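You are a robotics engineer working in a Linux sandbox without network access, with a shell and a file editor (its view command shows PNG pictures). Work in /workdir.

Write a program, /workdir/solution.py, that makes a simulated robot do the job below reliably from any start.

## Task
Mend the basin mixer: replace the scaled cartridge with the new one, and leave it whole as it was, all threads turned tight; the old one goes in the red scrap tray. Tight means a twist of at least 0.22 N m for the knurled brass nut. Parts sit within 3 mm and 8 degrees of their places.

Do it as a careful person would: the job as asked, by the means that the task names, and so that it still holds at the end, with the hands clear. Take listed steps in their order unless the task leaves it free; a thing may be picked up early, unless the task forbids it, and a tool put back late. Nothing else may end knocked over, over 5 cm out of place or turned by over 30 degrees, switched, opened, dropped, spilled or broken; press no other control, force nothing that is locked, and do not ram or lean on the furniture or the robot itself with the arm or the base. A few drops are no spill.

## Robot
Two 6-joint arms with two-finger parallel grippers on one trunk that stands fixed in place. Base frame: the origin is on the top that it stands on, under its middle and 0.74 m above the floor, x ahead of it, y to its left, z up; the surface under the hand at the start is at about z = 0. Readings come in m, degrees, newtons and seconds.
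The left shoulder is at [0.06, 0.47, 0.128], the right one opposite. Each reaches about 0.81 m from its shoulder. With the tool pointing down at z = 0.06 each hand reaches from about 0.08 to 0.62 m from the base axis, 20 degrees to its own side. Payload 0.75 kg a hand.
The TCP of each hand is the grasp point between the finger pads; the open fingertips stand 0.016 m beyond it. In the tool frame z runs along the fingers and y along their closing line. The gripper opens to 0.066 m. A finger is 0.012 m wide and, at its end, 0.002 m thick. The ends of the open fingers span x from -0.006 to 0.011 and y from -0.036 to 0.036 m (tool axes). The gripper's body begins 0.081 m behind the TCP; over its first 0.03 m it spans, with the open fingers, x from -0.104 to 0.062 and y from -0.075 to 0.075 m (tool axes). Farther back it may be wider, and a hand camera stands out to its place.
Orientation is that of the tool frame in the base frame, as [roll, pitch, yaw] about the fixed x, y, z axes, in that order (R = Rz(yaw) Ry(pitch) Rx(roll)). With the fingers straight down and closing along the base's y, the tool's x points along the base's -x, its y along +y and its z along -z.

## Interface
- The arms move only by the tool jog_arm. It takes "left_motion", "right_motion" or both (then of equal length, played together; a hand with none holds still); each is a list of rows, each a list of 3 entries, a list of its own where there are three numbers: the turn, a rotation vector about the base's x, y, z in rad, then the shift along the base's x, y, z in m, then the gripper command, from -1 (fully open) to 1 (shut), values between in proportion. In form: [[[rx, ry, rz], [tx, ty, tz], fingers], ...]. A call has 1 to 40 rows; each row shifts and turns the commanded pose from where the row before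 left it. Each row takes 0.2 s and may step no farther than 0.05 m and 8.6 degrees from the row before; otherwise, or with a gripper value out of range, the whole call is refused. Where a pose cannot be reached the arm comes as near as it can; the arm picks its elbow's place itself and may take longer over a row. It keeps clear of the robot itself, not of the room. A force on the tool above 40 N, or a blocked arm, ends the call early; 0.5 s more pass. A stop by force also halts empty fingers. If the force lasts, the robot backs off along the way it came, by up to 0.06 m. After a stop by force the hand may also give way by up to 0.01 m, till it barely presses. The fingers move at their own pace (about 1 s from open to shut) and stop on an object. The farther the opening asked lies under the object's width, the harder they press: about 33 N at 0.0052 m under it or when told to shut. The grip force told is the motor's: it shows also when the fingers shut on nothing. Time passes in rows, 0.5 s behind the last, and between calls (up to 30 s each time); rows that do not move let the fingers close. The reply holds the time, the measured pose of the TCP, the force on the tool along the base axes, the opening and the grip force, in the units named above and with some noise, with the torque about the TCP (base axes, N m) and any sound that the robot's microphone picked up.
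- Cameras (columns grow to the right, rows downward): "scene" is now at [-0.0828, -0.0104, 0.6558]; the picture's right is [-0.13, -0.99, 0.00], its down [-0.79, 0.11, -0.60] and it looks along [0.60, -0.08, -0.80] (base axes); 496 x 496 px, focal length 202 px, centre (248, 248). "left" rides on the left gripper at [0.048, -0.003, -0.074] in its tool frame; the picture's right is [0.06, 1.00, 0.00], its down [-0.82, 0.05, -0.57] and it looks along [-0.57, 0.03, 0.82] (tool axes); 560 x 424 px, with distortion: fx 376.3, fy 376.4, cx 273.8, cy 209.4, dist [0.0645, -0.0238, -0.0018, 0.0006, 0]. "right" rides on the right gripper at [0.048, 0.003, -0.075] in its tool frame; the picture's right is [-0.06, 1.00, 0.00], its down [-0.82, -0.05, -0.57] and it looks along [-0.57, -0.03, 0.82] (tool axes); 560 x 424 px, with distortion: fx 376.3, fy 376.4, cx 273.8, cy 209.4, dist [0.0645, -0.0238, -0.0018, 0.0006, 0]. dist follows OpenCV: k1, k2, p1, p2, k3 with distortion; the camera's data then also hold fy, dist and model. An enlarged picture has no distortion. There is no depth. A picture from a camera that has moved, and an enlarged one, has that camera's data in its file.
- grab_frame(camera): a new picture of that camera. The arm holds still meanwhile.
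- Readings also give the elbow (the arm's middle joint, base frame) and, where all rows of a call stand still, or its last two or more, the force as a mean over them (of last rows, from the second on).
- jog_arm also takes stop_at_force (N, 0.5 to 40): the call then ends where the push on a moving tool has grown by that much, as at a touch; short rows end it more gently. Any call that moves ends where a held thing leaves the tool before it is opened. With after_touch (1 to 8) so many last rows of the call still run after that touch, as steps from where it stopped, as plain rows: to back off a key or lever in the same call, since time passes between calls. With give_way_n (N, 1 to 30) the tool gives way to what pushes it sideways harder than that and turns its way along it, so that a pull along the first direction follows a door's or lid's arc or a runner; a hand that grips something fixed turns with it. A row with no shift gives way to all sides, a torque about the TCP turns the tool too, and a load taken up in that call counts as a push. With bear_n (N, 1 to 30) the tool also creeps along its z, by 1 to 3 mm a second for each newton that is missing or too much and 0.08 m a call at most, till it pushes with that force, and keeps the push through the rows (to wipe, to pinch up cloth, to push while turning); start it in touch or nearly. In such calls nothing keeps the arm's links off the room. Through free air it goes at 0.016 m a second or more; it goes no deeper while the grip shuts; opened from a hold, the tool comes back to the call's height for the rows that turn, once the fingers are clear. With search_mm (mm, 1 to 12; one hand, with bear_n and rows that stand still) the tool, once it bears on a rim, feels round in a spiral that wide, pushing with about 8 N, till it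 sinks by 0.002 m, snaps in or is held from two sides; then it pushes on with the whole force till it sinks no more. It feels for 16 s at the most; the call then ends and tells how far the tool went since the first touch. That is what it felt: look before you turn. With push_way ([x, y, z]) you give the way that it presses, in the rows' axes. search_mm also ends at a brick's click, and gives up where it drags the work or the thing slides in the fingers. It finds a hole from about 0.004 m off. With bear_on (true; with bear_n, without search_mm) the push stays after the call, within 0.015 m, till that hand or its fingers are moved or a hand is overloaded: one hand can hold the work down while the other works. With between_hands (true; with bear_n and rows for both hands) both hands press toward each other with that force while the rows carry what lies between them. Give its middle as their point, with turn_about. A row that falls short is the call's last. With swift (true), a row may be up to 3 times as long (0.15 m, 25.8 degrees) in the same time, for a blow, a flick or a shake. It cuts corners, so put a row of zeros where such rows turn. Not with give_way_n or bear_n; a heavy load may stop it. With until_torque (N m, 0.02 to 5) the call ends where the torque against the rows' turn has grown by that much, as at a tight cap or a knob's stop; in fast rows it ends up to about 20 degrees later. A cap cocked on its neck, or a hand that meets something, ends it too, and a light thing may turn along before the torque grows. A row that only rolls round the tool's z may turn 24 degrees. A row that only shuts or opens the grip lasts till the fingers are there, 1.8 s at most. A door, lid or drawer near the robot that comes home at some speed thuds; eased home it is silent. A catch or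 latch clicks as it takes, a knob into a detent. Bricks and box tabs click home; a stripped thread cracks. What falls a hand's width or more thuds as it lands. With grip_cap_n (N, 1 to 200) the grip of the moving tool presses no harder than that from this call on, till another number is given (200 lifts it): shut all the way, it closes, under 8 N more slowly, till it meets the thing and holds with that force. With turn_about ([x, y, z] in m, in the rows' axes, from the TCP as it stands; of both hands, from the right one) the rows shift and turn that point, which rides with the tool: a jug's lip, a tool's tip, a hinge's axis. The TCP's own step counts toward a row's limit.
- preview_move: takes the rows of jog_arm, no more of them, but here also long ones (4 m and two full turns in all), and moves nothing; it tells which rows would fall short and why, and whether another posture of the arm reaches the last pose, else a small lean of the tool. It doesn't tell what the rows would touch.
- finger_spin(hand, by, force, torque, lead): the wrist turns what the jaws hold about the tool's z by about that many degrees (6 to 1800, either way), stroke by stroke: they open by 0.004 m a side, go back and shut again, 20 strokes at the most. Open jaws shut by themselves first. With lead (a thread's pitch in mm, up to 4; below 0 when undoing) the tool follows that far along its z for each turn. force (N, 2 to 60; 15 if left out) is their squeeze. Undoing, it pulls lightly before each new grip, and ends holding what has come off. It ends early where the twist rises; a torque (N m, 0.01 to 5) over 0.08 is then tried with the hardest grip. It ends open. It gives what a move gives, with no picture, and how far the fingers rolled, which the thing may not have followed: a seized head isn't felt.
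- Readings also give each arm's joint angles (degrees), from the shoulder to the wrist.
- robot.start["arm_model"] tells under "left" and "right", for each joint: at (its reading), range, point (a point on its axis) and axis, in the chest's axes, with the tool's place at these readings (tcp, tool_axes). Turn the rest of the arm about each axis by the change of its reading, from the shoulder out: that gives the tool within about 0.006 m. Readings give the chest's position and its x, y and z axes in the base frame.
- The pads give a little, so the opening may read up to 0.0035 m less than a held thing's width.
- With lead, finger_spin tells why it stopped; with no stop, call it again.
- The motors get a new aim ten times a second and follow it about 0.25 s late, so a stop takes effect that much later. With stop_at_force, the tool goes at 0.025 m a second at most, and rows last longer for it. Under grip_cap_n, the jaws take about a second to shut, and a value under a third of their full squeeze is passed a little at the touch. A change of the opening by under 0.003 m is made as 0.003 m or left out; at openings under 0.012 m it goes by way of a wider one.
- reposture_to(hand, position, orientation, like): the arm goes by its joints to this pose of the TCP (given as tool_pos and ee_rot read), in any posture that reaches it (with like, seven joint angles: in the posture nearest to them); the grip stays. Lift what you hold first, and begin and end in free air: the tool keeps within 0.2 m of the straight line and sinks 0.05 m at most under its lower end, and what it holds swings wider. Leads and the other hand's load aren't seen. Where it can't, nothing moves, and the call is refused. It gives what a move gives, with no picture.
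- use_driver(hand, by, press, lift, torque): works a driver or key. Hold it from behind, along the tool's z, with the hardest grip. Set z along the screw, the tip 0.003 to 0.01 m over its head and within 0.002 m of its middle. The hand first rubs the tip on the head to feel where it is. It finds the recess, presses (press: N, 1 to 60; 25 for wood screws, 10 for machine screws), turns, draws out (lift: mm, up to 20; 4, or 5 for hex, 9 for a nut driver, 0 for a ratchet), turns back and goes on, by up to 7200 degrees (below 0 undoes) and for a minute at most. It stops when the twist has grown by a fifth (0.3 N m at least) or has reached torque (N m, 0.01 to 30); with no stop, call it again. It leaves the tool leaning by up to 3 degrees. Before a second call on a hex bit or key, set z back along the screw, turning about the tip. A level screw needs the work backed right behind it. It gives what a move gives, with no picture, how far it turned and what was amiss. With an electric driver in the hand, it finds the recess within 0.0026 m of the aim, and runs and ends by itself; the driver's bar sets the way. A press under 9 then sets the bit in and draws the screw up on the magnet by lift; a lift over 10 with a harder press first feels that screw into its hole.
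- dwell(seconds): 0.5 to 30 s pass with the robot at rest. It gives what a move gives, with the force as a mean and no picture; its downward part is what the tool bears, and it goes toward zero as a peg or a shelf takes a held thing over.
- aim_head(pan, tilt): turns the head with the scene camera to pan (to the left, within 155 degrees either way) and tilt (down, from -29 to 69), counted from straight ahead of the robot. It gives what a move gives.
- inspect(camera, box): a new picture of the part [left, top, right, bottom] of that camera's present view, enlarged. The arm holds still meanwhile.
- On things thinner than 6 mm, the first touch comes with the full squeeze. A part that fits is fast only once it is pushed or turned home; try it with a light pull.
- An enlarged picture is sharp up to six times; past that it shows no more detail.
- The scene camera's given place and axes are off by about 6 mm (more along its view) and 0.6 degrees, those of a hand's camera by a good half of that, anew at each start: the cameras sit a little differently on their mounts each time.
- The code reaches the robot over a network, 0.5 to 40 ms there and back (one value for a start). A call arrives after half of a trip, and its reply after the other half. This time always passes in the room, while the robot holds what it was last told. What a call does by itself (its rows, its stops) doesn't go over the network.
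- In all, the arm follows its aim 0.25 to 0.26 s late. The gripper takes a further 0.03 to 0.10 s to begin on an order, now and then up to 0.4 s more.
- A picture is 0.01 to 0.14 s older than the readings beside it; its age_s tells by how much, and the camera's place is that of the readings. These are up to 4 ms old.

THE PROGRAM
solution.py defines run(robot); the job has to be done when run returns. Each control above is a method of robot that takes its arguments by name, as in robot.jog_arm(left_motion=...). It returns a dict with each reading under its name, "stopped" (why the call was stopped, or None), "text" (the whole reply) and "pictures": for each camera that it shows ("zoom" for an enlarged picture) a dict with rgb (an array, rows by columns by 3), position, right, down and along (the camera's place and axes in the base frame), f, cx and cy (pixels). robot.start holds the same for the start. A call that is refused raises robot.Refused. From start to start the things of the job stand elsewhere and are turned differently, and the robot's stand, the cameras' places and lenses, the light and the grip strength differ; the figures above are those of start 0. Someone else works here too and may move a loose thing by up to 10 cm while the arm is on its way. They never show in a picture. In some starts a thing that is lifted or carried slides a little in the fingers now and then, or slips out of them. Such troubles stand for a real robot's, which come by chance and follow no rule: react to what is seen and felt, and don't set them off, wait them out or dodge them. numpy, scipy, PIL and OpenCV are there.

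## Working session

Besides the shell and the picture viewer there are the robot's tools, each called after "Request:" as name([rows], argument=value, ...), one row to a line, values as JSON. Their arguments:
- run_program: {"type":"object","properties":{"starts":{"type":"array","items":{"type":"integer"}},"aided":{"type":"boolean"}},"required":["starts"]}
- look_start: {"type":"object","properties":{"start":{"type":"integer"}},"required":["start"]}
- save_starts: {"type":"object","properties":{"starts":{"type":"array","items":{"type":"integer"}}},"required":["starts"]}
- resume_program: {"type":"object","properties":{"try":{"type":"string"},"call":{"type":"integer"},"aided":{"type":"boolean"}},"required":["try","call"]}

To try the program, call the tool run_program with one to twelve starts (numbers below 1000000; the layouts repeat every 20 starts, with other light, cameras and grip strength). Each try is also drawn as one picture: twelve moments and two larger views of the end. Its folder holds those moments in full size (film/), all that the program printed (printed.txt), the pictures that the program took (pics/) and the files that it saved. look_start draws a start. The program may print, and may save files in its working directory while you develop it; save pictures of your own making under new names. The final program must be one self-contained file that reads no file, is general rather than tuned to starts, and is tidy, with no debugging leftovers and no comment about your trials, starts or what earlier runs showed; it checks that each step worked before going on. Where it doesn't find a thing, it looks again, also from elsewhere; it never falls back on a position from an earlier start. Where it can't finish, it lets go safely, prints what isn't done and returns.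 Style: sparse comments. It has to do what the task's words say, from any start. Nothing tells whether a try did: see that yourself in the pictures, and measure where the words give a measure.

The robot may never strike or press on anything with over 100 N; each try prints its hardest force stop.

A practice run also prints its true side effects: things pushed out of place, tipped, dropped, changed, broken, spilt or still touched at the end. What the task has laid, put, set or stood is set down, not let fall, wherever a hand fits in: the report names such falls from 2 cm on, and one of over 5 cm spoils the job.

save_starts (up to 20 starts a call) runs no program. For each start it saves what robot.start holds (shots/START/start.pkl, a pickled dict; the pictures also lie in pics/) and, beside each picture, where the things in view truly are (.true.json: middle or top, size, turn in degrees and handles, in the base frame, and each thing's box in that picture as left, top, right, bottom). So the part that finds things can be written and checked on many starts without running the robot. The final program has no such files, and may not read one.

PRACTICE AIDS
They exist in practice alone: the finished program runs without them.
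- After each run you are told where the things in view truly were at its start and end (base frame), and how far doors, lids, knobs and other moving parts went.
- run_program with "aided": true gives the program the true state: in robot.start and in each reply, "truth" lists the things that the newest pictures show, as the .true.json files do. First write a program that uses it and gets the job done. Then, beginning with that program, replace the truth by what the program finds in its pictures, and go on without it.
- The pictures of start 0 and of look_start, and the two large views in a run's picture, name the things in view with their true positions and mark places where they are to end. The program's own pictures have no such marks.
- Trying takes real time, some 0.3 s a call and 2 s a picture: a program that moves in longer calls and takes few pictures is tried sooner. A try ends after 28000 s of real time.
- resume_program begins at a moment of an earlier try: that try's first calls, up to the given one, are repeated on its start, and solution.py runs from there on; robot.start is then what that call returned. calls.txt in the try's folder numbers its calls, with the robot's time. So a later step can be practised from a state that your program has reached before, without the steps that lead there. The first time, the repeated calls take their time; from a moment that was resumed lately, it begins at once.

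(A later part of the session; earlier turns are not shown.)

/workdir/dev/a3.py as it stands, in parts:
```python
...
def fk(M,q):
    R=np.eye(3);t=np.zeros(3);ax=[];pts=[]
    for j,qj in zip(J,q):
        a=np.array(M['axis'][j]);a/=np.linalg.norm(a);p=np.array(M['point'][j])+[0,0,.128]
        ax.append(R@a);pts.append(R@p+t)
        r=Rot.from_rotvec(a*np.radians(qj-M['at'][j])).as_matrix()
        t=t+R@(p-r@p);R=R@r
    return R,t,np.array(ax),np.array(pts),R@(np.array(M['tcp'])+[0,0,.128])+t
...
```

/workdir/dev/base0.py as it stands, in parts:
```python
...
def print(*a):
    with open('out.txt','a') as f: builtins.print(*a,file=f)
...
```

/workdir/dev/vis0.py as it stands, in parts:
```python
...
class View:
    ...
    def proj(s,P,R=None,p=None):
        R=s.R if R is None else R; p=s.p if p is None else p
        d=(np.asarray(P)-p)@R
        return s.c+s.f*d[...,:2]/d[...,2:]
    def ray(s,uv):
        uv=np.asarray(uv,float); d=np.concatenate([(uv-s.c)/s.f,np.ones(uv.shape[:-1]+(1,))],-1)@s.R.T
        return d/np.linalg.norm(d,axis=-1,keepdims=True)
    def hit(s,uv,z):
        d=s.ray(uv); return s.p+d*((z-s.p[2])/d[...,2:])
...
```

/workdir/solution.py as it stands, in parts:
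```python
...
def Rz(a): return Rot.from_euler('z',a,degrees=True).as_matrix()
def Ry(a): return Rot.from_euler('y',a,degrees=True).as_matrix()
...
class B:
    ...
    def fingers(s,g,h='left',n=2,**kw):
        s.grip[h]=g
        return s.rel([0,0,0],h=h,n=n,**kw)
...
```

View /workdir/pics/m1.png

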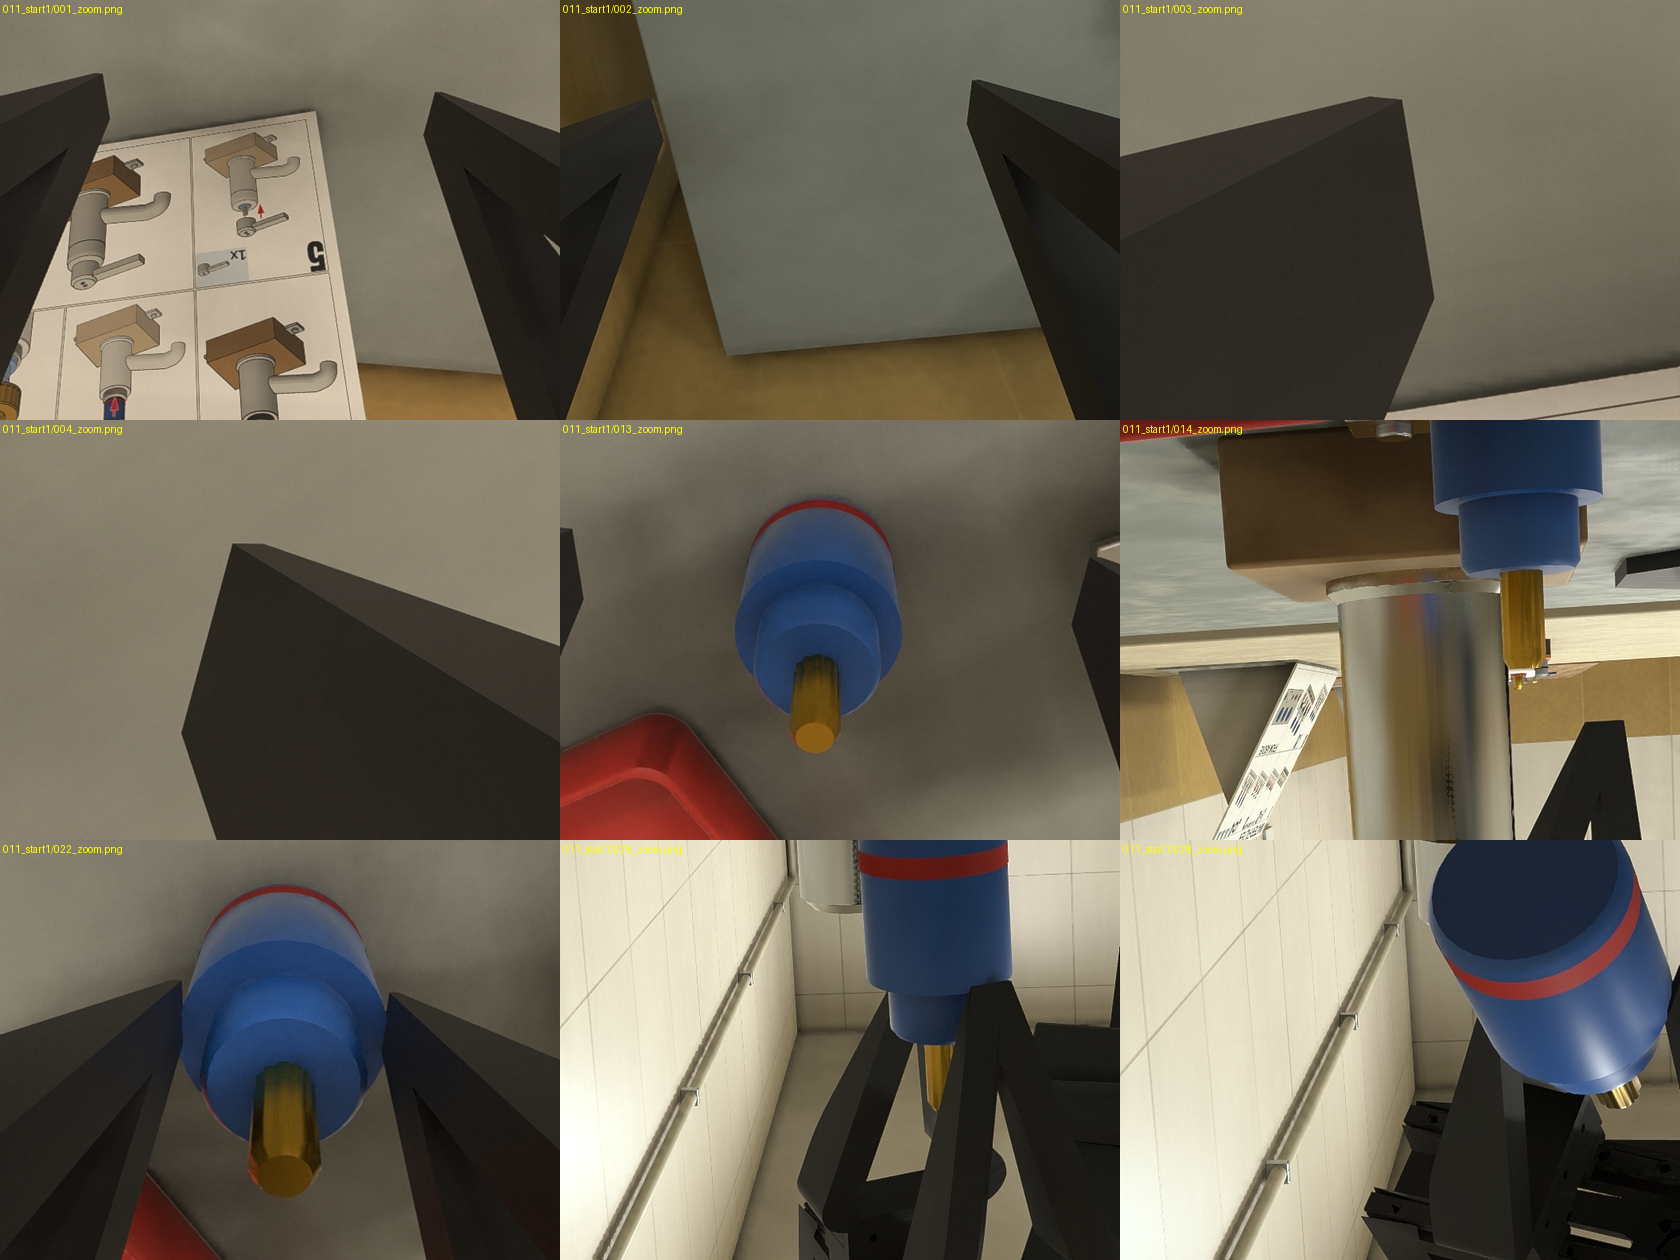

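```bash
cd /workdir; cat runs/011_start1/out.txt; cat > dev/a4.py <<'EOF'
import sys; sys.path.insert(0,'dev')
from vis0 import *
L=pickle.load(open('runs/011_start1/log.pkl','rb'))
Z=[];last=L[0][3]
for e in L:
    if 'clock' in e[3]: last=e[3]
    if e[1]=='inspect': Z.append((View(e[3]['pictures']['zoom']),last))
r=L[0][3]; Rt=Rot.from_euler('xyz',r['left_ee_rot'],degrees=True).as_matrix()
Rm=Rt.T@Z[2][0].R; pm=Rt.T@(Z[2][0].p-r['left_tool_pos']); print(Rm,pm)
obs=[(2,0,-1,(282,99.5)),(2,1,-1,(314,297)),(3,0,1,(233,123.5)),(3,1,1,(181.5,313)),(6,0,-1,(181,141)),(6,0,1,(389.5,152.5))]
def res(x):
    o=[]
    for k,c,s,uv in obs:
        v,r=Z[k]; P=np.array([(1-2*c)*x[3],s*(r['left_gripper_width']/2+x[4]),.016])
        o.append(v.proj(P,Rot.from_rotvec(x[5:8]).as_matrix()@Rm,x[:3])-uv)
    return np.r_[np.concatenate(o),x[5:8]/.005]
s=least_squares(res,np.r_[pm,.005,0,0,0,0]); print(s.x*1e3,s.fun)
for k,sg,pts in ((2,-1,[(250,97),(0,157),(265,418),(0,240)]),(3,1,[(265,124),(559,225),(217,419),(559,320)])):
    v=Z[k][0]; v.R=Rot.from_rotvec(s.x[5:8]).as_matrix()@Rm; v.p=s.x[:3]
    print('outer corner',v.hit(pts[0],.016)*1e3)
    for q in pts[2:]:
        d=v.ray(q); print('inner',(v.p+d*(sg*(.033+s.x[4])-v.p[1])/d[1])*1e3)
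    for z in (0.006,0.004,.002,0): print('outer',v.hit(pts[1],z)*1e3)
# model check
sys.argv=['']; J=[0,1,3,4,5,6]
exec(open('dev/a3.py').read().split('J=[0,1,3,4,5,6]')[1].split('def grav')[0])
for h in ('left','right'):
  M=L[0][3]['arm_model'][h]
  for e in L[::4]:
    r=e[3]
    if 'clock' in r: print(h,((fk(M,np.array(r[h+'_joint angles'])[J])[4]-r[h+'_tool_pos'])*1e3).round(1),end=' ')
EOF
python3 dev/a4.py
```

```text
18 shut t 17.8 [0.2238, -0.0445, 0.0519] [179.7, -0.8, 150.0] F [-0.6, -0.4, 0.6] T [0.16, -0.01, 0.02] w 0.0333 33.1  
[[ 0.0596 -0.8178 -0.5724]
 [ 0.9982  0.0485  0.0347]
 [-0.0006 -0.5735  0.8192]] [ 0.0485 -0.0026 -0.075 ]
[ 44.7529  -1.8539 -73.2678   4.9918  -0.0206   2.0985  -1.7266   1.2812] [ 0.9919  0.1165 -1.0384  0.2727  0.0996  0.243  -0.0758 -0.141  -0.0707 -0.842  -0.0718 -0.8698  0.4197 -0.3453  0.2562]
outer corner [  5.0302 -34.386   16.    ]
inner [ -6.5986 -32.9794   7.6474]
inner [ 12.0388 -32.9794 -11.8779]
outer [  6.2811 -41.229    6.    ]
outer [  7.2518 -40.2355   4.    ]
outer [  8.2225 -39.242    2.    ]
outer [  9.1932 -38.2485   0.    ]
outer corner [ 5.0654 34.3894 16.    ]
inner [-6.2785 32.9794  8.532 ]
inner [ 12.6187  32.9794 -14.7895]
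outer [ 5.7017 43.807   6.    ]
outer [ 6.687 42.655  4.   ]
outer [ 7.6723 41.5029  2.    ]
outer [ 8.6576 40.3508  0.    ]
left [-0.1 -0.1 -0.3] left [-0.1 -0.1  0.6] left [-0.4  0.2  0.1] left [-0.4 -0.3  0.4] right [0.2 0.2 0.1] right [-0.1  0.1  0.2] right [-0.1  0.  -0.2] right [-0.2 -0.2  0.1] 
```

```bash
cd /workdir; mkdir -p src
cat > src/a_geometry.py <<'EOF'
"""Mend the basin mixer: strip it, swap the cartridge, build it up again.

The head camera finds the things. Each arm then calibrates itself against the
fixed mixer with its own camera, which afterwards measures every part, on the
table and in the fingers. Lengths are in metres and angles in radians.
"""
from itertools import product

import cv2
import numpy as np
from numpy.linalg import inv, norm
from scipy import ndimage
from scipy.optimize import least_squares
from scipy.spatial.transform import Rotation

MM = 0.001
DEG = np.pi / 180
X, Y, Z = np.eye(3)


class Failed(Exception):
    """The job cannot go on."""


class Retry(Exception):
    """A step did not work and has to be begun again."""


# ---------------------------------------------------------------- geometry

def rot(vector):
    return cv2.Rodrigues(np.asarray(vector, float))[0]


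def rotvec(matrix):
    return Rotation.from_matrix(matrix[:3, :3]).as_rotvec()


def frame(place=(0, 0, 0), turn=np.eye(3)):
    pose = np.eye(4)
    pose[:3, :3], pose[:3, 3] = turn, place
    return pose


def apply(pose, points):
    return np.asarray(points) @ pose[:3, :3].T + pose[:3, 3]


def shifted(pose, by):
    return frame(by) @ pose


def turned(pose, vector, about):
    turn = rot(vector)
    return frame(about - turn @ about, turn) @ pose


def unit(vectors):
    return vectors / (norm(vectors, axis=-1, keepdims=True) + 1e-12)


def flat(vector):
    return np.asarray(vector) * (1, 1, 0)


def wrap(angle):
    return (angle + np.pi) % (2 * np.pi) - np.pi


def heading(vector):
    return np.arctan2(vector[1], vector[0])


def lean_of(pose):
    return np.arccos(np.clip(pose[2, 2], -1, 1))


def hand_turn(yaw, tilt=0.0):
    """Fingers down, camera looking toward yaw; tilt swings the tips that way."""
    return rot(Z * yaw) @ rot(Y * (np.pi - tilt))


def segment_gap(points, a, b):
    a, b = np.asarray(a, float), np.asarray(b, float)
    share = np.clip((points - a) @ (b - a) / ((b - a) @ (b - a)), 0, 1)
    return norm(points - a - share[..., None] * (b - a), axis=-1)


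def box_gap(points, low, high):
    out = np.maximum(np.asarray(low) - points, points - np.asarray(high))
    return norm(np.maximum(out, 0), axis=-1) + np.minimum(out.max(-1), 0)


def solve(residuals, start, scale=1.0):
    return least_squares(residuals, start, loss="soft_l1", f_scale=scale, max_nfev=25, xtol=1e-4, ftol=1e-4).x


EOF
cat > src/b_view.py <<'EOF'
# ---------------------------------------------------------------- pictures

BLOCK = np.array([50, 60, 18]) * MM
BLOCK_ROUNDING = 2.5 * MM
DOTS = np.array([[4.5, 0, 27.2], [-4.5, 0, 27.2]]) * MM
DOT_RADIUS = 3 * MM
LEVER_SEAT = 153 * MM
TIP = np.array([3, 0, 16]) * MM


class View:
    """An undistorted picture, in colours relative to the table's grey."""

    def __init__(self, picture, pose, grey=None):
        self.pose, self.f = pose, picture["f"]
        self.centre = np.array([picture["cx"], picture["cy"]]) - 0.5
        rgb = cv2.GaussianBlur(picture["rgb"].astype(np.float32), (0, 0), 0.8)
        self.size = np.array(rgb.shape[1::-1])
        self.grey = self.table_grey(rgb) if grey is None else grey
        self.rgb = rgb / self.grey
        self.light = self.rgb.mean(2)

    def table_grey(self, rgb):
        grid = np.stack(np.meshgrid(*(np.arange(0, n, 4) for n in self.size)), -1).reshape(-1, 2)
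        ground = self.on_level(grid, 0)
        colours = rgb[grid[:, 1], grid[:, 0]]
        near = box_gap(ground, (0, -0.4, -1), (0.42, 0.4, 1)) < 0
        plain = (colours.min(1) > 0.6 * colours.max(1)) & (colours.mean(1) > 35)
        colours = colours[near & plain] if (near & plain).sum() > 100 else colours
        light = colours.mean(1)
        return np.median(colours[light > 0.6 * np.percentile(light, 75)], 0)

    def project(self, points, pose=None):
        local = apply(inv(self.pose if pose is None else pose), points)
        return self.centre + self.f * local[..., :2] / np.maximum(local[..., 2:], 1e-3)

    def on_level(self, pixels, height):
        ray = (np.asarray(pixels, float) - self.centre) / self.f @ self.pose[:3, :2].T + self.pose[:3, 2]
        return self.pose[:3, 3] + ray * (height - self.pose[2, 3]) / np.minimum(ray[..., 2:], -1e-3)

    def scale_at(self, point):
        return self.f / apply(inv(self.pose), point)[2]

    def shows(self, pixels, margin=3):
        return ((pixels > margin) & (pixels < self.size - 1 - margin)).all(-1)

    def trace(self, points, tangents):
        """Pixels and normals of a contour."""
        pixels = self.project(points)
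        way = unit(self.project(points + tangents * 0.1 * MM) - pixels)
        return pixels, way[:, ::-1] * (1, -1)


def hue(rgb, name):
    r, g, b = np.moveaxis(rgb / (rgb.sum(-1, keepdims=True) + 0.05), -1, 0)
    lit = rgb.sum(-1) > 0.6
    if name == "red":
        return lit & (r - g > 0.1) & (g - b < 0.45 * (r - g))
    if name == "blue":
        return lit & (b - r > 0.11)
    if name == "warm":
        return lit & (r - b > 0.09) & (g - b > 0.4 * (r - g))
    return (abs(r - b) < 0.065) & (abs(r - g) < 0.05) & (rgb.sum(-1) > 1.25)


def blobs(mask, least):
    """Pixel lists of the connected regions, the largest first."""
    count, labels, stats, _ = cv2.connectedComponentsWithStats(mask.astype(np.uint8))
    order = sorted(range(1, count), key=lambda i: -stats[i, 4])
    return [np.argwhere(labels == i)[:, ::-1] for i in order if stats[i, 4] >= least]


def hull_mask(pixels, size):
    mask = np.zeros(size[::-1], np.uint8)
    cv2.fillConvexPoly(mask, cv2.convexHull(np.clip(np.round(pixels), -9999, 9999).astype(np.int32)), 1)
    return mask > 0


def sample(image, pixels):
    pixels = pixels.astype(np.float32)
    return cv2.remap(image, pixels[..., 0], pixels[..., 1], cv2.INTER_LINEAR)


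def step_edges(view, pixels, normals, reach, sides):
    """Where the inside colour gives way to the outside one along each normal."""
    steps = np.arange(-reach - 5, reach + 6.0)
    lines = pixels[:, None] + normals[:, None] * steps[:, None]
    inner, outer, level = sides(sample(view.rgb, lines))
    inner &= view.shows(lines, 0)
    offsets = np.full(len(pixels), np.nan)
    for i, row in enumerate(level):
        places = [k for k in range(5, len(steps) - 5) if inner[i, k - 5:k - 2].all() and outer[i, k + 3:k + 6].all()]
        if places:
            nearest = min(places, key=lambda k: abs(steps[k]))
            k = max((k for k in places if abs(k - nearest) < 6), key=lambda k: row[k - 1] - row[k + 1])
            high, low = row[k - 4:k - 2].mean(), row[k + 3:k + 5].mean()
            offsets[i] = steps[k] - 2.5 + np.clip((row[k - 2:k + 3] - low) / (high - low + 1e-6), -0.1, 1.1).sum()
    return pixels + normals * offsets[:, None], np.isfinite(offsets)


def wood_sides(rgb):
    return hue(rgb, "warm"), hue(rgb, "grey"), rgb[..., 0] - rgb[..., 2]


def finger_sides(rgb):
    light = rgb.mean(-1)
    return light < 0.52, light > 0.62, -light


def find_dots(view, near, reach):
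    """Pixels of the lever's red and blue dot, or None."""
    scale, middle = view.scale_at(near), view.project(near)
    area = np.pi * (DOT_RADIUS * scale) ** 2 * abs(unit(near - view.pose[:3, 3])[2])
    spots = [[b for b in blobs(hue(view.rgb, name), area / 3) if norm(b.mean(0) - middle) < reach * scale]
             for name in ("red", "blue")]

    def misfit(pair):
        span = norm(pair[0].mean(0) - pair[1].mean(0)) + 1e-6
        size = np.sqrt(len(pair[0]) * len(pair[1])) / area
        spread = [np.sqrt(b.var(0).sum() * 2 * np.pi / len(b)) for b in pair]
        return (abs(np.log(len(pair[0]) / len(pair[1]))) + abs(np.log(size)) / 2 + 2 * np.log(spread).sum()
                + 2 * abs(np.log(span / (norm(DOTS[0] - DOTS[1]) * scale * np.sqrt(size)))))

    pair = min(product(*spots), key=misfit, default=None)
    if pair is None or misfit(pair) > 1.6:
        return None
    found = []
    for blob, level in zip(pair, (view.rgb @ (1, -1, 0), view.rgb @ (-1, 0, 1))):
        core = hull_mask(blob, view.size)
        patch = ndimage.binary_dilation(core, iterations=2)
        low = np.median(level[ndimage.binary_dilation(patch) & ~patch])
        weight = np.clip(2 * (level - low) / (np.median(level[core]) - low) - 0.5, 0, 1) * patch
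        found.append(ndimage.center_of_mass(weight)[::-1])
    return np.array(found)


def tap_gap(points, top=0.18):
    """Distance from the mixer's column and spout, in the mixer's frame."""
    column = np.maximum(norm(points[..., :2], axis=-1) - 0.028, points[..., 2] - top)
    return np.minimum(column, segment_gap(points, (0, 0, 0.082), (0, 0.105, 0.092)) - 0.018)


def block_outline(eye):
    """Points and tangents of the wooden block's outline where the tap does not hide it."""
    points, tangents = [], []
    centre = Z * BLOCK[2]
    for (i, j, k), si, sj in product(((0, 1, 2), (0, 2, 1), (1, 2, 0)), (-1, 1), (-1, 1)):
        if (si * (eye - centre)[i] > BLOCK[i]) != (sj * (eye - centre)[j] > BLOCK[j]):
            for share in np.linspace(-0.9, 0.9, int(BLOCK[k] * 450)):
                offset = np.zeros(3)
                offset[[i, j, k]] = si, sj, share
                offset *= BLOCK - BLOCK_ROUNDING
                out = unit(np.cross(np.eye(3)[k], centre + offset - eye))
                side = np.sign(out @ offset)
                points.append(centre + offset + out * side * BLOCK_ROUNDING)
                tangents.append(np.eye(3)[k] * side)
    points, tangents = np.array(points), np.array(tangents)
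    sight = points[:, None] + unit(eye - points)[:, None] * np.arange(0, 0.3, 0.004)[:, None]
    handle = segment_gap(sight, (0, 0, 0.172), (0, 0.088, 0.172)) - 0.011
    seen = np.minimum(tap_gap(sight), handle).min(1) > 2 * MM
    return points[seen], tangents[seen]


def align_view(view, outline, sides, reaches, spread, marks=None):
    """Correct the view's pose so that a known outline (and marks) fit the picture."""
    first, x = view.pose, np.zeros(6)

    def pose(x):
        return first @ frame(x[:3] * spread[0], rot(x[3:] * spread[1]))

    def fixed(x):
        return x if marks is None else np.r_[x, np.repeat(view.project(marks[0], pose(x)) - marks[1], 6) * 3]

    if marks is not None:
        x = solve(fixed, x, 1e3)
        view.pose = pose(x)
    for reach in reaches:
        points, tangents = outline(view.pose[:3, 3])
        pixels, normals = view.trace(points, tangents)
        edges, found = step_edges(view, pixels, normals, reach, sides)
        if found.sum() < 20:
            return False
        points, edges, normals = points[found], edges[found], normals[found]

        def misses(x):
            return ((view.project(points, pose(x)) - edges) * normals).sum(1)

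        x = solve(lambda x: np.r_[misses(x) * 3, fixed(x)], x, max(1, reach / 5))
        view.pose = pose(x)
    good = normals[abs(misses(x)) < 0.8]
    return len(good) > 0.7 * len(normals) and np.linalg.eigvalsh(good.T @ good)[0] > 4


def sight_mixer(view):
    """Correct a view given in the mixer's frame by the block and the lever's dots."""
    marks = DOTS + Z * LEVER_SEAT
    dots = find_dots(view, marks.mean(0), 0.06)
    return dots is not None and align_view(view, block_outline, wood_sides, (40, 25, 12, 5, 3),
                                           (20 * MM, 5 * DEG), (marks, dots))


def sight_fingers(view, width):
    """Correct a view given in the tool's frame by the outline of the open fingertips."""
    corners = np.array([[8.5, 5.7, -14], [5, 1.4, 0], [5, 0, 0], [-5, 0, 0], [-7.5, 0, -14]]) * MM
    points, tangents = [], []
    for side, (k, count) in product((-1, 1), ((0, 10), (2, 8), (3, 10))):
        a, b = (corners[k:k + 2] + TIP + Y * width / 2) * (1, side, 1)
        points += list(a + (b - a) * np.linspace(0.12, 0.88, count)[:, None])
        tangents += [unit(a - b) * side] * count
    outline = np.array(points), np.array(tangents)
    return align_view(view, lambda eye: outline, finger_sides, (50, 40, 20, 8, 3), (5 * MM, 0.3 * DEG))


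EOF
cat > src/d_arm.py <<'EOF'
# ---------------------------------------------------------------- robot

OPEN, SHUT = -1.0, 1.0
FULL_WIDTH = 66 * MM
JOINT_LOW = np.array([-170, -85, 13, -110, 12, -168]) * DEG
JOINT_HIGH = np.array([170, 80, 160, 110, 124, 168]) * DEG


class Rig:
    """The robot's controls, its newest readings and the head camera."""

    def __init__(self, robot):
        self.robot, self.state = robot, robot.start
        self.lenses = dict(robot.start["pictures"])
        self.greys = {}
        self.head = None

    def call(self, control, **arguments):
        reply = getattr(self.robot, control)(**arguments)
        if "clock" in reply and "left_tool_pos" in reply:
            self.state = reply
        return reply

    def aim_head(self, pan, tilt):
        self.call("aim_head", pan=pan, tilt=tilt)
        self.lenses["scene"] = self.call("grab_frame", camera="scene")["pictures"]["scene"]
        self.head = camera_pose(self.lenses["scene"])
        view = View(self.lenses["scene"], self.head)
        self.greys["scene"] = view.grey
        return view

    def zoom(self, camera, pose, point=None, span=None):
        """A picture about span wide around the point, or the camera's whole view."""
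        lens = self.lenses[camera]
        size = np.array(lens["rgb"].shape[1::-1])
        middle = half = size / 2
        if point is not None:
            local = apply(inv(pose), point)
            half = size * np.clip(lens["f"] * span / local[2] / size[1], 1 / 6, 1) / 2
            middle = np.clip((lens["cx"], lens["cy"]) + lens["f"] * local[:2] / local[2], half, size - half)
        box = [int(round(v)) for v in (*(middle - half), *(middle + half))]
        view = View(self.call("inspect", camera=camera, box=box)["pictures"]["zoom"], pose, self.greys.get(camera))
        self.greys[camera] = view.grey
        return view

    def look(self, point=None, span=None):
        return self.zoom("scene", self.head, point, span)


def camera_pose(picture):
    u, _, vt = np.linalg.svd(np.c_[picture["right"], picture["down"], picture["along"]])
    return frame(picture["position"], u @ vt)


class Arm:
    """One arm; its poses are true ones, the readings corrected by a fitted error model."""

    def __init__(self, rig, side):
        self.rig, self.side = rig, side
        model = rig.robot.start["arm_model"][side]
        points = np.array(model["point"] + [model["tcp"]])
        self.shoulder = points[1] + Z * rig.state["chest position"][2]
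        self.links = norm(np.diff(points[[1, 3, 5, 7]], axis=0), axis=1)
        self.errors = np.zeros(13)
        self.mount = inv(self.reading) @ camera_pose(rig.lenses[side])
        self.grip = OPEN
        self.calibrated = False

    def read(self, name):
        return np.array(self.rig.state[f"{self.side}_{name}"])

    @property
    def reading(self):
        return frame(self.read("tool_pos"), Rotation.from_euler("xyz", self.read("ee_rot") * DEG).as_matrix())

    @property
    def pose(self):
        return self.corrected(self.reading, self.errors)

    @property
    def width(self):
        return float(self.read("gripper_width"))

    @property
    def push(self):
        return float(self.read("wrist_force")[2])

    def joints(self, pose):
        upper, fore, hand = self.links
        wrist = apply(pose, -Z * hand) - self.shoulder
        bend = np.arccos(np.clip((wrist @ wrist - upper ** 2 - fore ** 2) / (2 * upper * fore), -1, 1))
        lift = np.arctan2(norm(wrist[:2]), wrist[2]) - np.arctan2(fore * np.sin(bend), upper + fore * np.cos(bend))
        rest = (rot(Z * heading(wrist)) @ rot(Y * (lift + bend))).T @ pose[:3, :3]
        return np.array([heading(wrist), lift, bend, heading(rest[:, 2]), lean_of(rest),
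                         np.arctan2(rest[2, 1], -rest[2, 0])])

    def chain(self, joints):
        """The tool's pose, and each joint's place and axis."""
        turn, place, places, axes = np.eye(3), self.shoulder, [], []
        lengths = (0, self.links[0], 0, self.links[1], 0, self.links[2])
        for axis, angle, length in zip((Z, Y, Y, Z, Y, Z), joints, lengths):
            places.append(place)
            axes.append(turn @ axis)
            turn = turn @ rot(axis * angle)
            place = place + turn[:, 2] * length
        return frame(place, turn), np.array(places), np.array(axes)

    def joint_errors(self, joints, errors):
        """Each joint's offset, and its sag under the weight beyond it."""
        tool, places, axes = self.chain(joints)
        loads = ((2, 7.0, places[2]), (4, 9.0, places[4]), (6, 4.0, tool[:3, 3]))
        torques = [sum(weight * np.cross(Z, at - places[j]) @ axes[j] for last, weight, at in loads if j < last)
                   for j in range(1, 5)]
        return errors[:6] + np.r_[0, errors[6:10] * torques, 0]

    def corrected(self, reading, errors):
        joints = self.joints(reading)
        return shifted(self.chain(joints + self.joint_errors(joints, errors))[0], errors[10:])

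    def motor_joints(self, pose):
        joints = self.joints(shifted(pose, -self.errors[10:]))
        return joints - self.joint_errors(joints - self.errors[:6], self.errors)

    def reaches(self, pose, margin=0.0):
        joints = self.joints(shifted(pose, -self.errors[10:]))
        motors = wrap(joints - self.errors[:6])
        return joints[2] > JOINT_LOW[2] and ((motors > JOINT_LOW + margin) & (motors < JOINT_HIGH - margin)).all()

    def leaned(self, pose):
        """The pose, leaned away from the shoulder as far as it takes to reach its place."""
        axis = unit(np.cross(pose[:3, 3] - self.shoulder, Z))
        for lean in np.arange(0, 70) * DEG:
            option = turned(pose, axis * lean, pose[:3, 3])
            joints = self.joints(shifted(option, -self.errors[10:]))
            if joints[2] > JOINT_LOW[2] and joints[4] - self.errors[4] < JOINT_HIGH[4]:
                break
        return option

    def send(self, steps, **options):
        rows = [[[float(v) for v in turn], [float(v) for v in shift], self.grip] for turn, shift in steps]
        for first in range(0, len(rows), 40):
            reply = self.rig.call("jog_arm", **{f"{self.side}_motion": rows[first:first + 40]}, **options)
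            if reply["stopped"]:
                return False
        return True

    def nudge(self, shift=np.zeros(3), turn=np.zeros(3), rows=1, **options):
        return self.send([(turn / rows, shift / rows)] * rows, **options)

    def set_grip(self, grip):
        self.grip = float(np.clip(grip, OPEN, SHUT))
        return self.nudge(rows=2)

    def path(self, waypoints, stride=0.02):
        """Poses along straight legs, eased at both ends, the wrist turning within its range."""
        poses = [waypoints[0]]
        for a, b in zip(waypoints, waypoints[1:]):
            start, end = self.joints(self.leaned(a)), self.joints(self.leaned(b))
            start[5], end[5] = wrap(np.array([start[5], end[5]]) - self.errors[5]) + self.errors[5]
            shift = b[:3, 3] - a[:3, 3]
            swing = abs(end - start)[[0, 3, 5]].sum() + norm(b[:3, 2] - a[:3, 2]) * 1.2
            count = int(np.ceil(np.pi / 2 * max(norm(shift) / stride, swing / (7.5 * DEG), 0.1)))
            for share in (1 - np.cos(np.linspace(0, np.pi, count + 1)[1:])) / 2:
                tool = self.chain(start + share * (end - start))[0]
                aim = unit(a[:3, 2] + share * (b[:3, 2] - a[:3, 2]))
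                axis = np.cross(tool[:3, 2], aim)
                turn = rot(unit(axis) * np.arctan2(norm(axis), tool[:3, 2] @ aim)) @ tool[:3, :3]
                poses.append(self.leaned(frame(a[:3, 3] + share * shift, turn)))
        return poses[1:]

    def follow(self, poses, **options):
        aims = [self.reading] + [self.chain(self.motor_joints(pose))[0] for pose in poses]
        steps = []
        for a, b in zip(aims, aims[1:]):
            turn, shift = rotvec(b @ inv(a)), b[:3, 3] - a[:3, 3]
            count = int(max(norm(turn) / (8.3 * DEG), norm(shift) / 0.045)) + 1
            steps += [(turn / count, shift / count)] * count
        return self.send(steps, **options)

    def move(self, pose, stride=0.02, **options):
        return self.follow(self.path([self.pose, pose], stride), **options)

    def look(self, point=None, span=None):
        self.nudge()
        return self.rig.zoom(self.side, self.pose @ self.mount, point, span)

    def fit_errors(self, sightings, tips, nominal):
        """Fit the error model to true camera poses and to the fingertips' place in the camera."""
        spread = np.r_[np.array([1.5, 1.5, 1.5, 3, 3, 5, 0.15, 0.25, 1, 1]) * DEG, np.array([10, 10, 1]) * MM,
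                       np.full(3, 5 * MM), np.full(3, 0.4 * DEG)]

        def residuals(x):
            values = x * spread
            mount = nominal @ frame(values[13:16], rot(values[16:]))
            parts = [x]
            for reading, camera in sightings:
                miss = inv(camera) @ self.corrected(reading, values[:13]) @ mount
                parts += [(apply(miss, Z * 0.15) - Z * 0.15) / (np.array([0.15, 0.15, 0.4]) * MM),
                          cv2.Rodrigues(miss[:3, :3])[0].ravel() / (0.08 * DEG)]
            if tips:
                parts.append((apply(mount, np.median(tips, 0)) - TIP) / (0.15 * MM))
            return np.concatenate(parts)

        x = solve(residuals, solve(residuals, np.zeros(19), 1e3), 2.0)
        values = x * spread
        self.errors, self.mount = values[:13], nominal @ frame(values[13:16], rot(values[16:]))
        return np.median(abs(residuals(x)[19:]))


EOF
cat > build.sh <<'EOF'
#!/bin/bash
cd /workdir; cat src/*.py "$@" > solution.py; python3 -m py_compile solution.py && wc -l solution.py
EOF
cat > dev/harness.py <<'EOF'


# ================= DEV HARNESS
import pickle, builtins, time, traceback, os
np.set_printoptions(precision=4, suppress=True, linewidth=200)
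def dbg(*a):
    with open('out.txt','a') as f: builtins.print(f'[{Logged.n}]',*a,file=f)
class Logged:
    n=0; log=[]; cur=None
    def __init__(s,robot):
        s._r=robot; s.start=robot.start; s.Refused=robot.Refused; Logged.cur=s
        Logged.log.append((0,'start',{},s.pack(robot.start)))
    def pack(s,r):
        q=dict(r); q['pictures']={c:dict(p,rgb=cv2.imencode('.png',p['rgb'])[1]) for c,p in r.get('pictures',{}).items()}
        return q
    def __getattr__(s,name):
        def f(**kw):
            r=getattr(s._r,name)(**kw); Logged.n+=1
            Logged.log.append((Logged.n,name,kw,s.pack(r)))
            if r.get('stopped') and 'as much as was asked' not in r['stopped']: dbg('STOP',r['stopped'][:140])
            if 'heard' in r: dbg('HEARD',r['heard'])
            return r
        return f
_zoom=Rig.zoom
def zoom(s,camera,pose,*a,**k):
    v=_zoom(s,camera,pose,*a,**k); Logged.log[-1][3]['pose']=pose.copy(); Logged.log[-1][3]['grey']=v.grey; v.n=Logged.n
    return v
Rig.zoom=zoom
def logged(fn):
    def run(robot):
        t=time.process_time(); w=time.time()
        try: fn(Logged(robot))
        except Exception: dbg(traceback.format_exc()); builtins.print('EXC',traceback.format_exc()[-300:])
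        dbg('cpu',round(time.process_time()-t,1),'wall',round(time.time()-w))
        pickle.dump(Logged.log,open('log.pkl','wb'))
    return run
EOF
cat > dev/e9.py <<'EOF'
@logged
def run(robot):
    rig=Rig(robot); arms=[Arm(rig,s) for s in('left','right')]
    for a in arms:
        a.move(frame(a.shoulder*(1,1,0)+(.22,0,.3),hand_turn(0)),0.04)
    v=rig.aim_head(0,60); Logged.log[-1][3]['pose']=v.pose
    m=np.array([t for t in robot.start['truth'] if t['name']=='chrome cover'][0]['centre'])*(1,1,0)
    rig.look(np.array([.3,0,0]),1.0)
    rig.look(m+Z*.08,.25)
    for a in arms:
        az=heading(m-a.shoulder)
        for yaw,back,z,tilt in [(0,.07,.25,0),(0,.16,.26,20),(45,.06,.23,0),(90,.06,.235,0),(45,.12,.22,22),(-45,.12,.22,22),(-45,.06,.23,0),(-90,.06,.235,0),(-135,.06,.235,0),(0,.02,.225,-12),(0,.09,.33,-8),(0,.2,.25,32),(30,.2,.25,32),(-30,.2,.25,32),(0,.25,.33,28)]:
            y=az+yaw*DEG; T=frame(m+rot(Z*y)@(-back,0,z),hand_turn(y,tilt*DEG))
            if a.reaches(T,2*DEG):
                a.move(T,.04); dbg(a.side,yaw,back,(a.pose-T)[:3,3]*1e3,rotvec(a.pose@inv(T))/DEG); a.look(apply(a.pose,Z*.025),.09)
        a.move(frame(a.shoulder*(1,1,0)+(.22,0,.3),hand_turn(0)),0.04)
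EOF
./build.sh dev/harness.py dev/e9.py
```

```text
bash: ./build.sh: Permission denied
```

Request:
run_program(starts=[0,14,28,50,71], aided=true)

```text
start 0: the program ran to its end; ended at 29 s after 24 calls; force stops 1, the hardest at 47 N; side effects: tp new is still touched; picture: runs/012_start0/film.png
truly, at the start (base frame, m): new cartridge middle [0.222, 0.197, 0.035], turned 33.0 degrees; chrome cover middle [0.305, 0.1, 0.138], turned -90.0 degrees; mixer lever middle [0.305, 0.135, 0.167], turned -90.0 degrees; red scrap tray top [0.325, -0.084, 0.004], turned 122.0 degrees; mixer leaflet middle [0.592, 0.207, 0.133], turned -75.0 degrees; red scrap tray middle [0.325, -0.084, 0.014], turned 122.0 degrees
truly, at the end (base frame, m): new cartridge middle [0.228, 0.181, 0.136], turned -2.0 degrees; chrome cover middle [0.305, 0.1, 0.138], turned -90.0 degrees; mixer lever middle [0.305, 0.135, 0.167], turned -90.0 degrees; red scrap tray middle [0.325, -0.084, 0.014], turned 122.0 degrees; mixer leaflet middle [0.592, 0.207, 0.133], turned -75.0 degrees

start 14: the program ran to its end; ended at 23 s after 24 calls; force stops 0; side effects: none; picture: runs/012_start14/film.png
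truly, at the start (base frame, m): new cartridge middle [0.416, -0.12, 0.035], turned 13.0 degrees; chrome cover middle [0.305, 0.0, 0.138], turned -90.0 degrees; mixer lever middle [0.305, 0.034, 0.167], turned -90.0 degrees; red scrap tray top [0.277, -0.188, 0.004], turned -106.0 degrees; red scrap tray middle [0.277, -0.188, 0.014], turned -106.0 degrees; mixer leaflet middle [0.609, -0.002, 0.133], turned -87.0 degrees
truly, at the end (base frame, m): new cartridge middle [0.416, -0.12, 0.035], turned 13.0 degrees; chrome cover middle [0.305, 0.0, 0.138], turned -90.0 degrees; mixer lever middle [0.305, 0.034, 0.167], turned -90.0 degrees; red scrap tray top [0.277, -0.188, 0.004], turned -106.0 degrees; red scrap tray middle [0.277, -0.188, 0.014], turned -106.0 degrees; mixer leaflet middle [0.609, -0.002, 0.133], turned -87.0 degrees

start 28: the program ran to its end; ended at 26 s after 24 calls; force stops 0; side effects: tp new is still touched; picture: runs/012_start28/film.png
truly, at the start (base frame, m): new cartridge middle [0.133, 0.015, 0.035], turned -48.0 degrees; chrome cover middle [0.155, 0.15, 0.138], turned -90.0 degrees; mixer lever middle [0.155, 0.185, 0.167], turned -90.0 degrees; red scrap tray top [0.198, -0.118, 0.004], turned -80.0 degrees; mixer leaflet middle [0.472, 0.07, 0.133], turned -84.0 degrees
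truly, at the end (base frame, m): new cartridge middle [0.144, 0.005, 0.156], turned -89.0 degrees; chrome cover middle [0.155, 0.15, 0.138], turned -90.0 degrees; mixer lever middle [0.155, 0.185, 0.167], turned -90.0 degrees; red scrap tray top [0.198, -0.118, 0.004], turned -80.0 degrees; red scrap tray middle [0.198, -0.118, 0.014], turned -80.0 degrees; mixer leaflet middle [0.472, 0.07, 0.133], turned -84.0 degrees

start 50: the program ran to its end; ended at 39 s after 24 calls; force stops 7, the hardest at 49 N; side effects: none; picture: runs/012_start50/film.png
truly, at the start (base frame, m): new cartridge middle [0.324, 0.224, 0.035], turned -108.0 degrees; chrome cover middle [0.255, 0.15, 0.138], turned -90.0 degrees; mixer lever middle [0.255, 0.185, 0.167], turned -90.0 degrees; red scrap tray top [0.354, 0.002, 0.004], turned -115.0 degrees
truly, at the end (base frame, m): new cartridge middle [0.324, 0.224, 0.035], turned -108.0 degrees; chrome cover middle [0.255, 0.15, 0.138], turned -90.0 degrees; mixer lever middle [0.255, 0.185, 0.167], turned -90.0 degrees; red scrap tray middle [0.354, 0.002, 0.014], turned -115.0 degrees; mixer leaflet middle [0.591, 0.08, 0.133], turned -90.0 degrees

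start 71: the program ran to its end; ended at 23 s after 24 calls; force stops 0; side effects: none; picture: runs/012_start71/film.png
truly, at the start (base frame, m): new cartridge middle [0.21, -0.139, 0.035], turned -61.0 degrees; chrome cover middle [0.305, 0.15, 0.138], turned -90.0 degrees; mixer lever middle [0.305, 0.184, 0.167], turned -90.0 degrees; red scrap tray top [0.474, -0.111, 0.004], turned -64.0 degrees; red scrap tray middle [0.474, -0.111, 0.014], turned -64.0 degrees; mixer leaflet middle [0.63, 0.25, 0.133], turned -76.0 degrees
truly, at the end (base frame, m): new cartridge middle [0.21, -0.139, 0.035], turned -61.0 degrees; chrome cover middle [0.305, 0.15, 0.138], turned -90.0 degrees; mixer lever middle [0.305, 0.184, 0.167], turned -90.0 degrees; red scrap tray top [0.474, -0.111, 0.004], turned -64.0 degrees; red scrap tray middle [0.474, -0.111, 0.014], turned -64.0 degrees
```

```bash
cd /workdir; ls; cat build.sh; wc -l src/* dev/*.py
```

```text
build.sh
dev
mont.py
pics
runs
shots
solution.py
src
start0
#!/bin/bash
cd /workdir; cat src/*.py "$@" > solution.py; python3 -m py_compile solution.py && wc -l solution.py
   97 src/a_geometry.py
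  213 src/b_view.py
  209 src/d_arm.py
   15 dev/a1.py
   35 dev/a2.py
   40 dev/a3.py
   31 dev/a4.py
   61 dev/base0.py
   24 dev/e1.py
   15 dev/e2.py
   30 dev/e3.py
   22 dev/e4.py
   14 dev/e5.py
   21 dev/e6.py
   22 dev/e7.py
   15 dev/e8.py
   16 dev/e9.py
   36 dev/harness.py
   12 dev/lg.py
  105 dev/vis0.py
 1033 total
```

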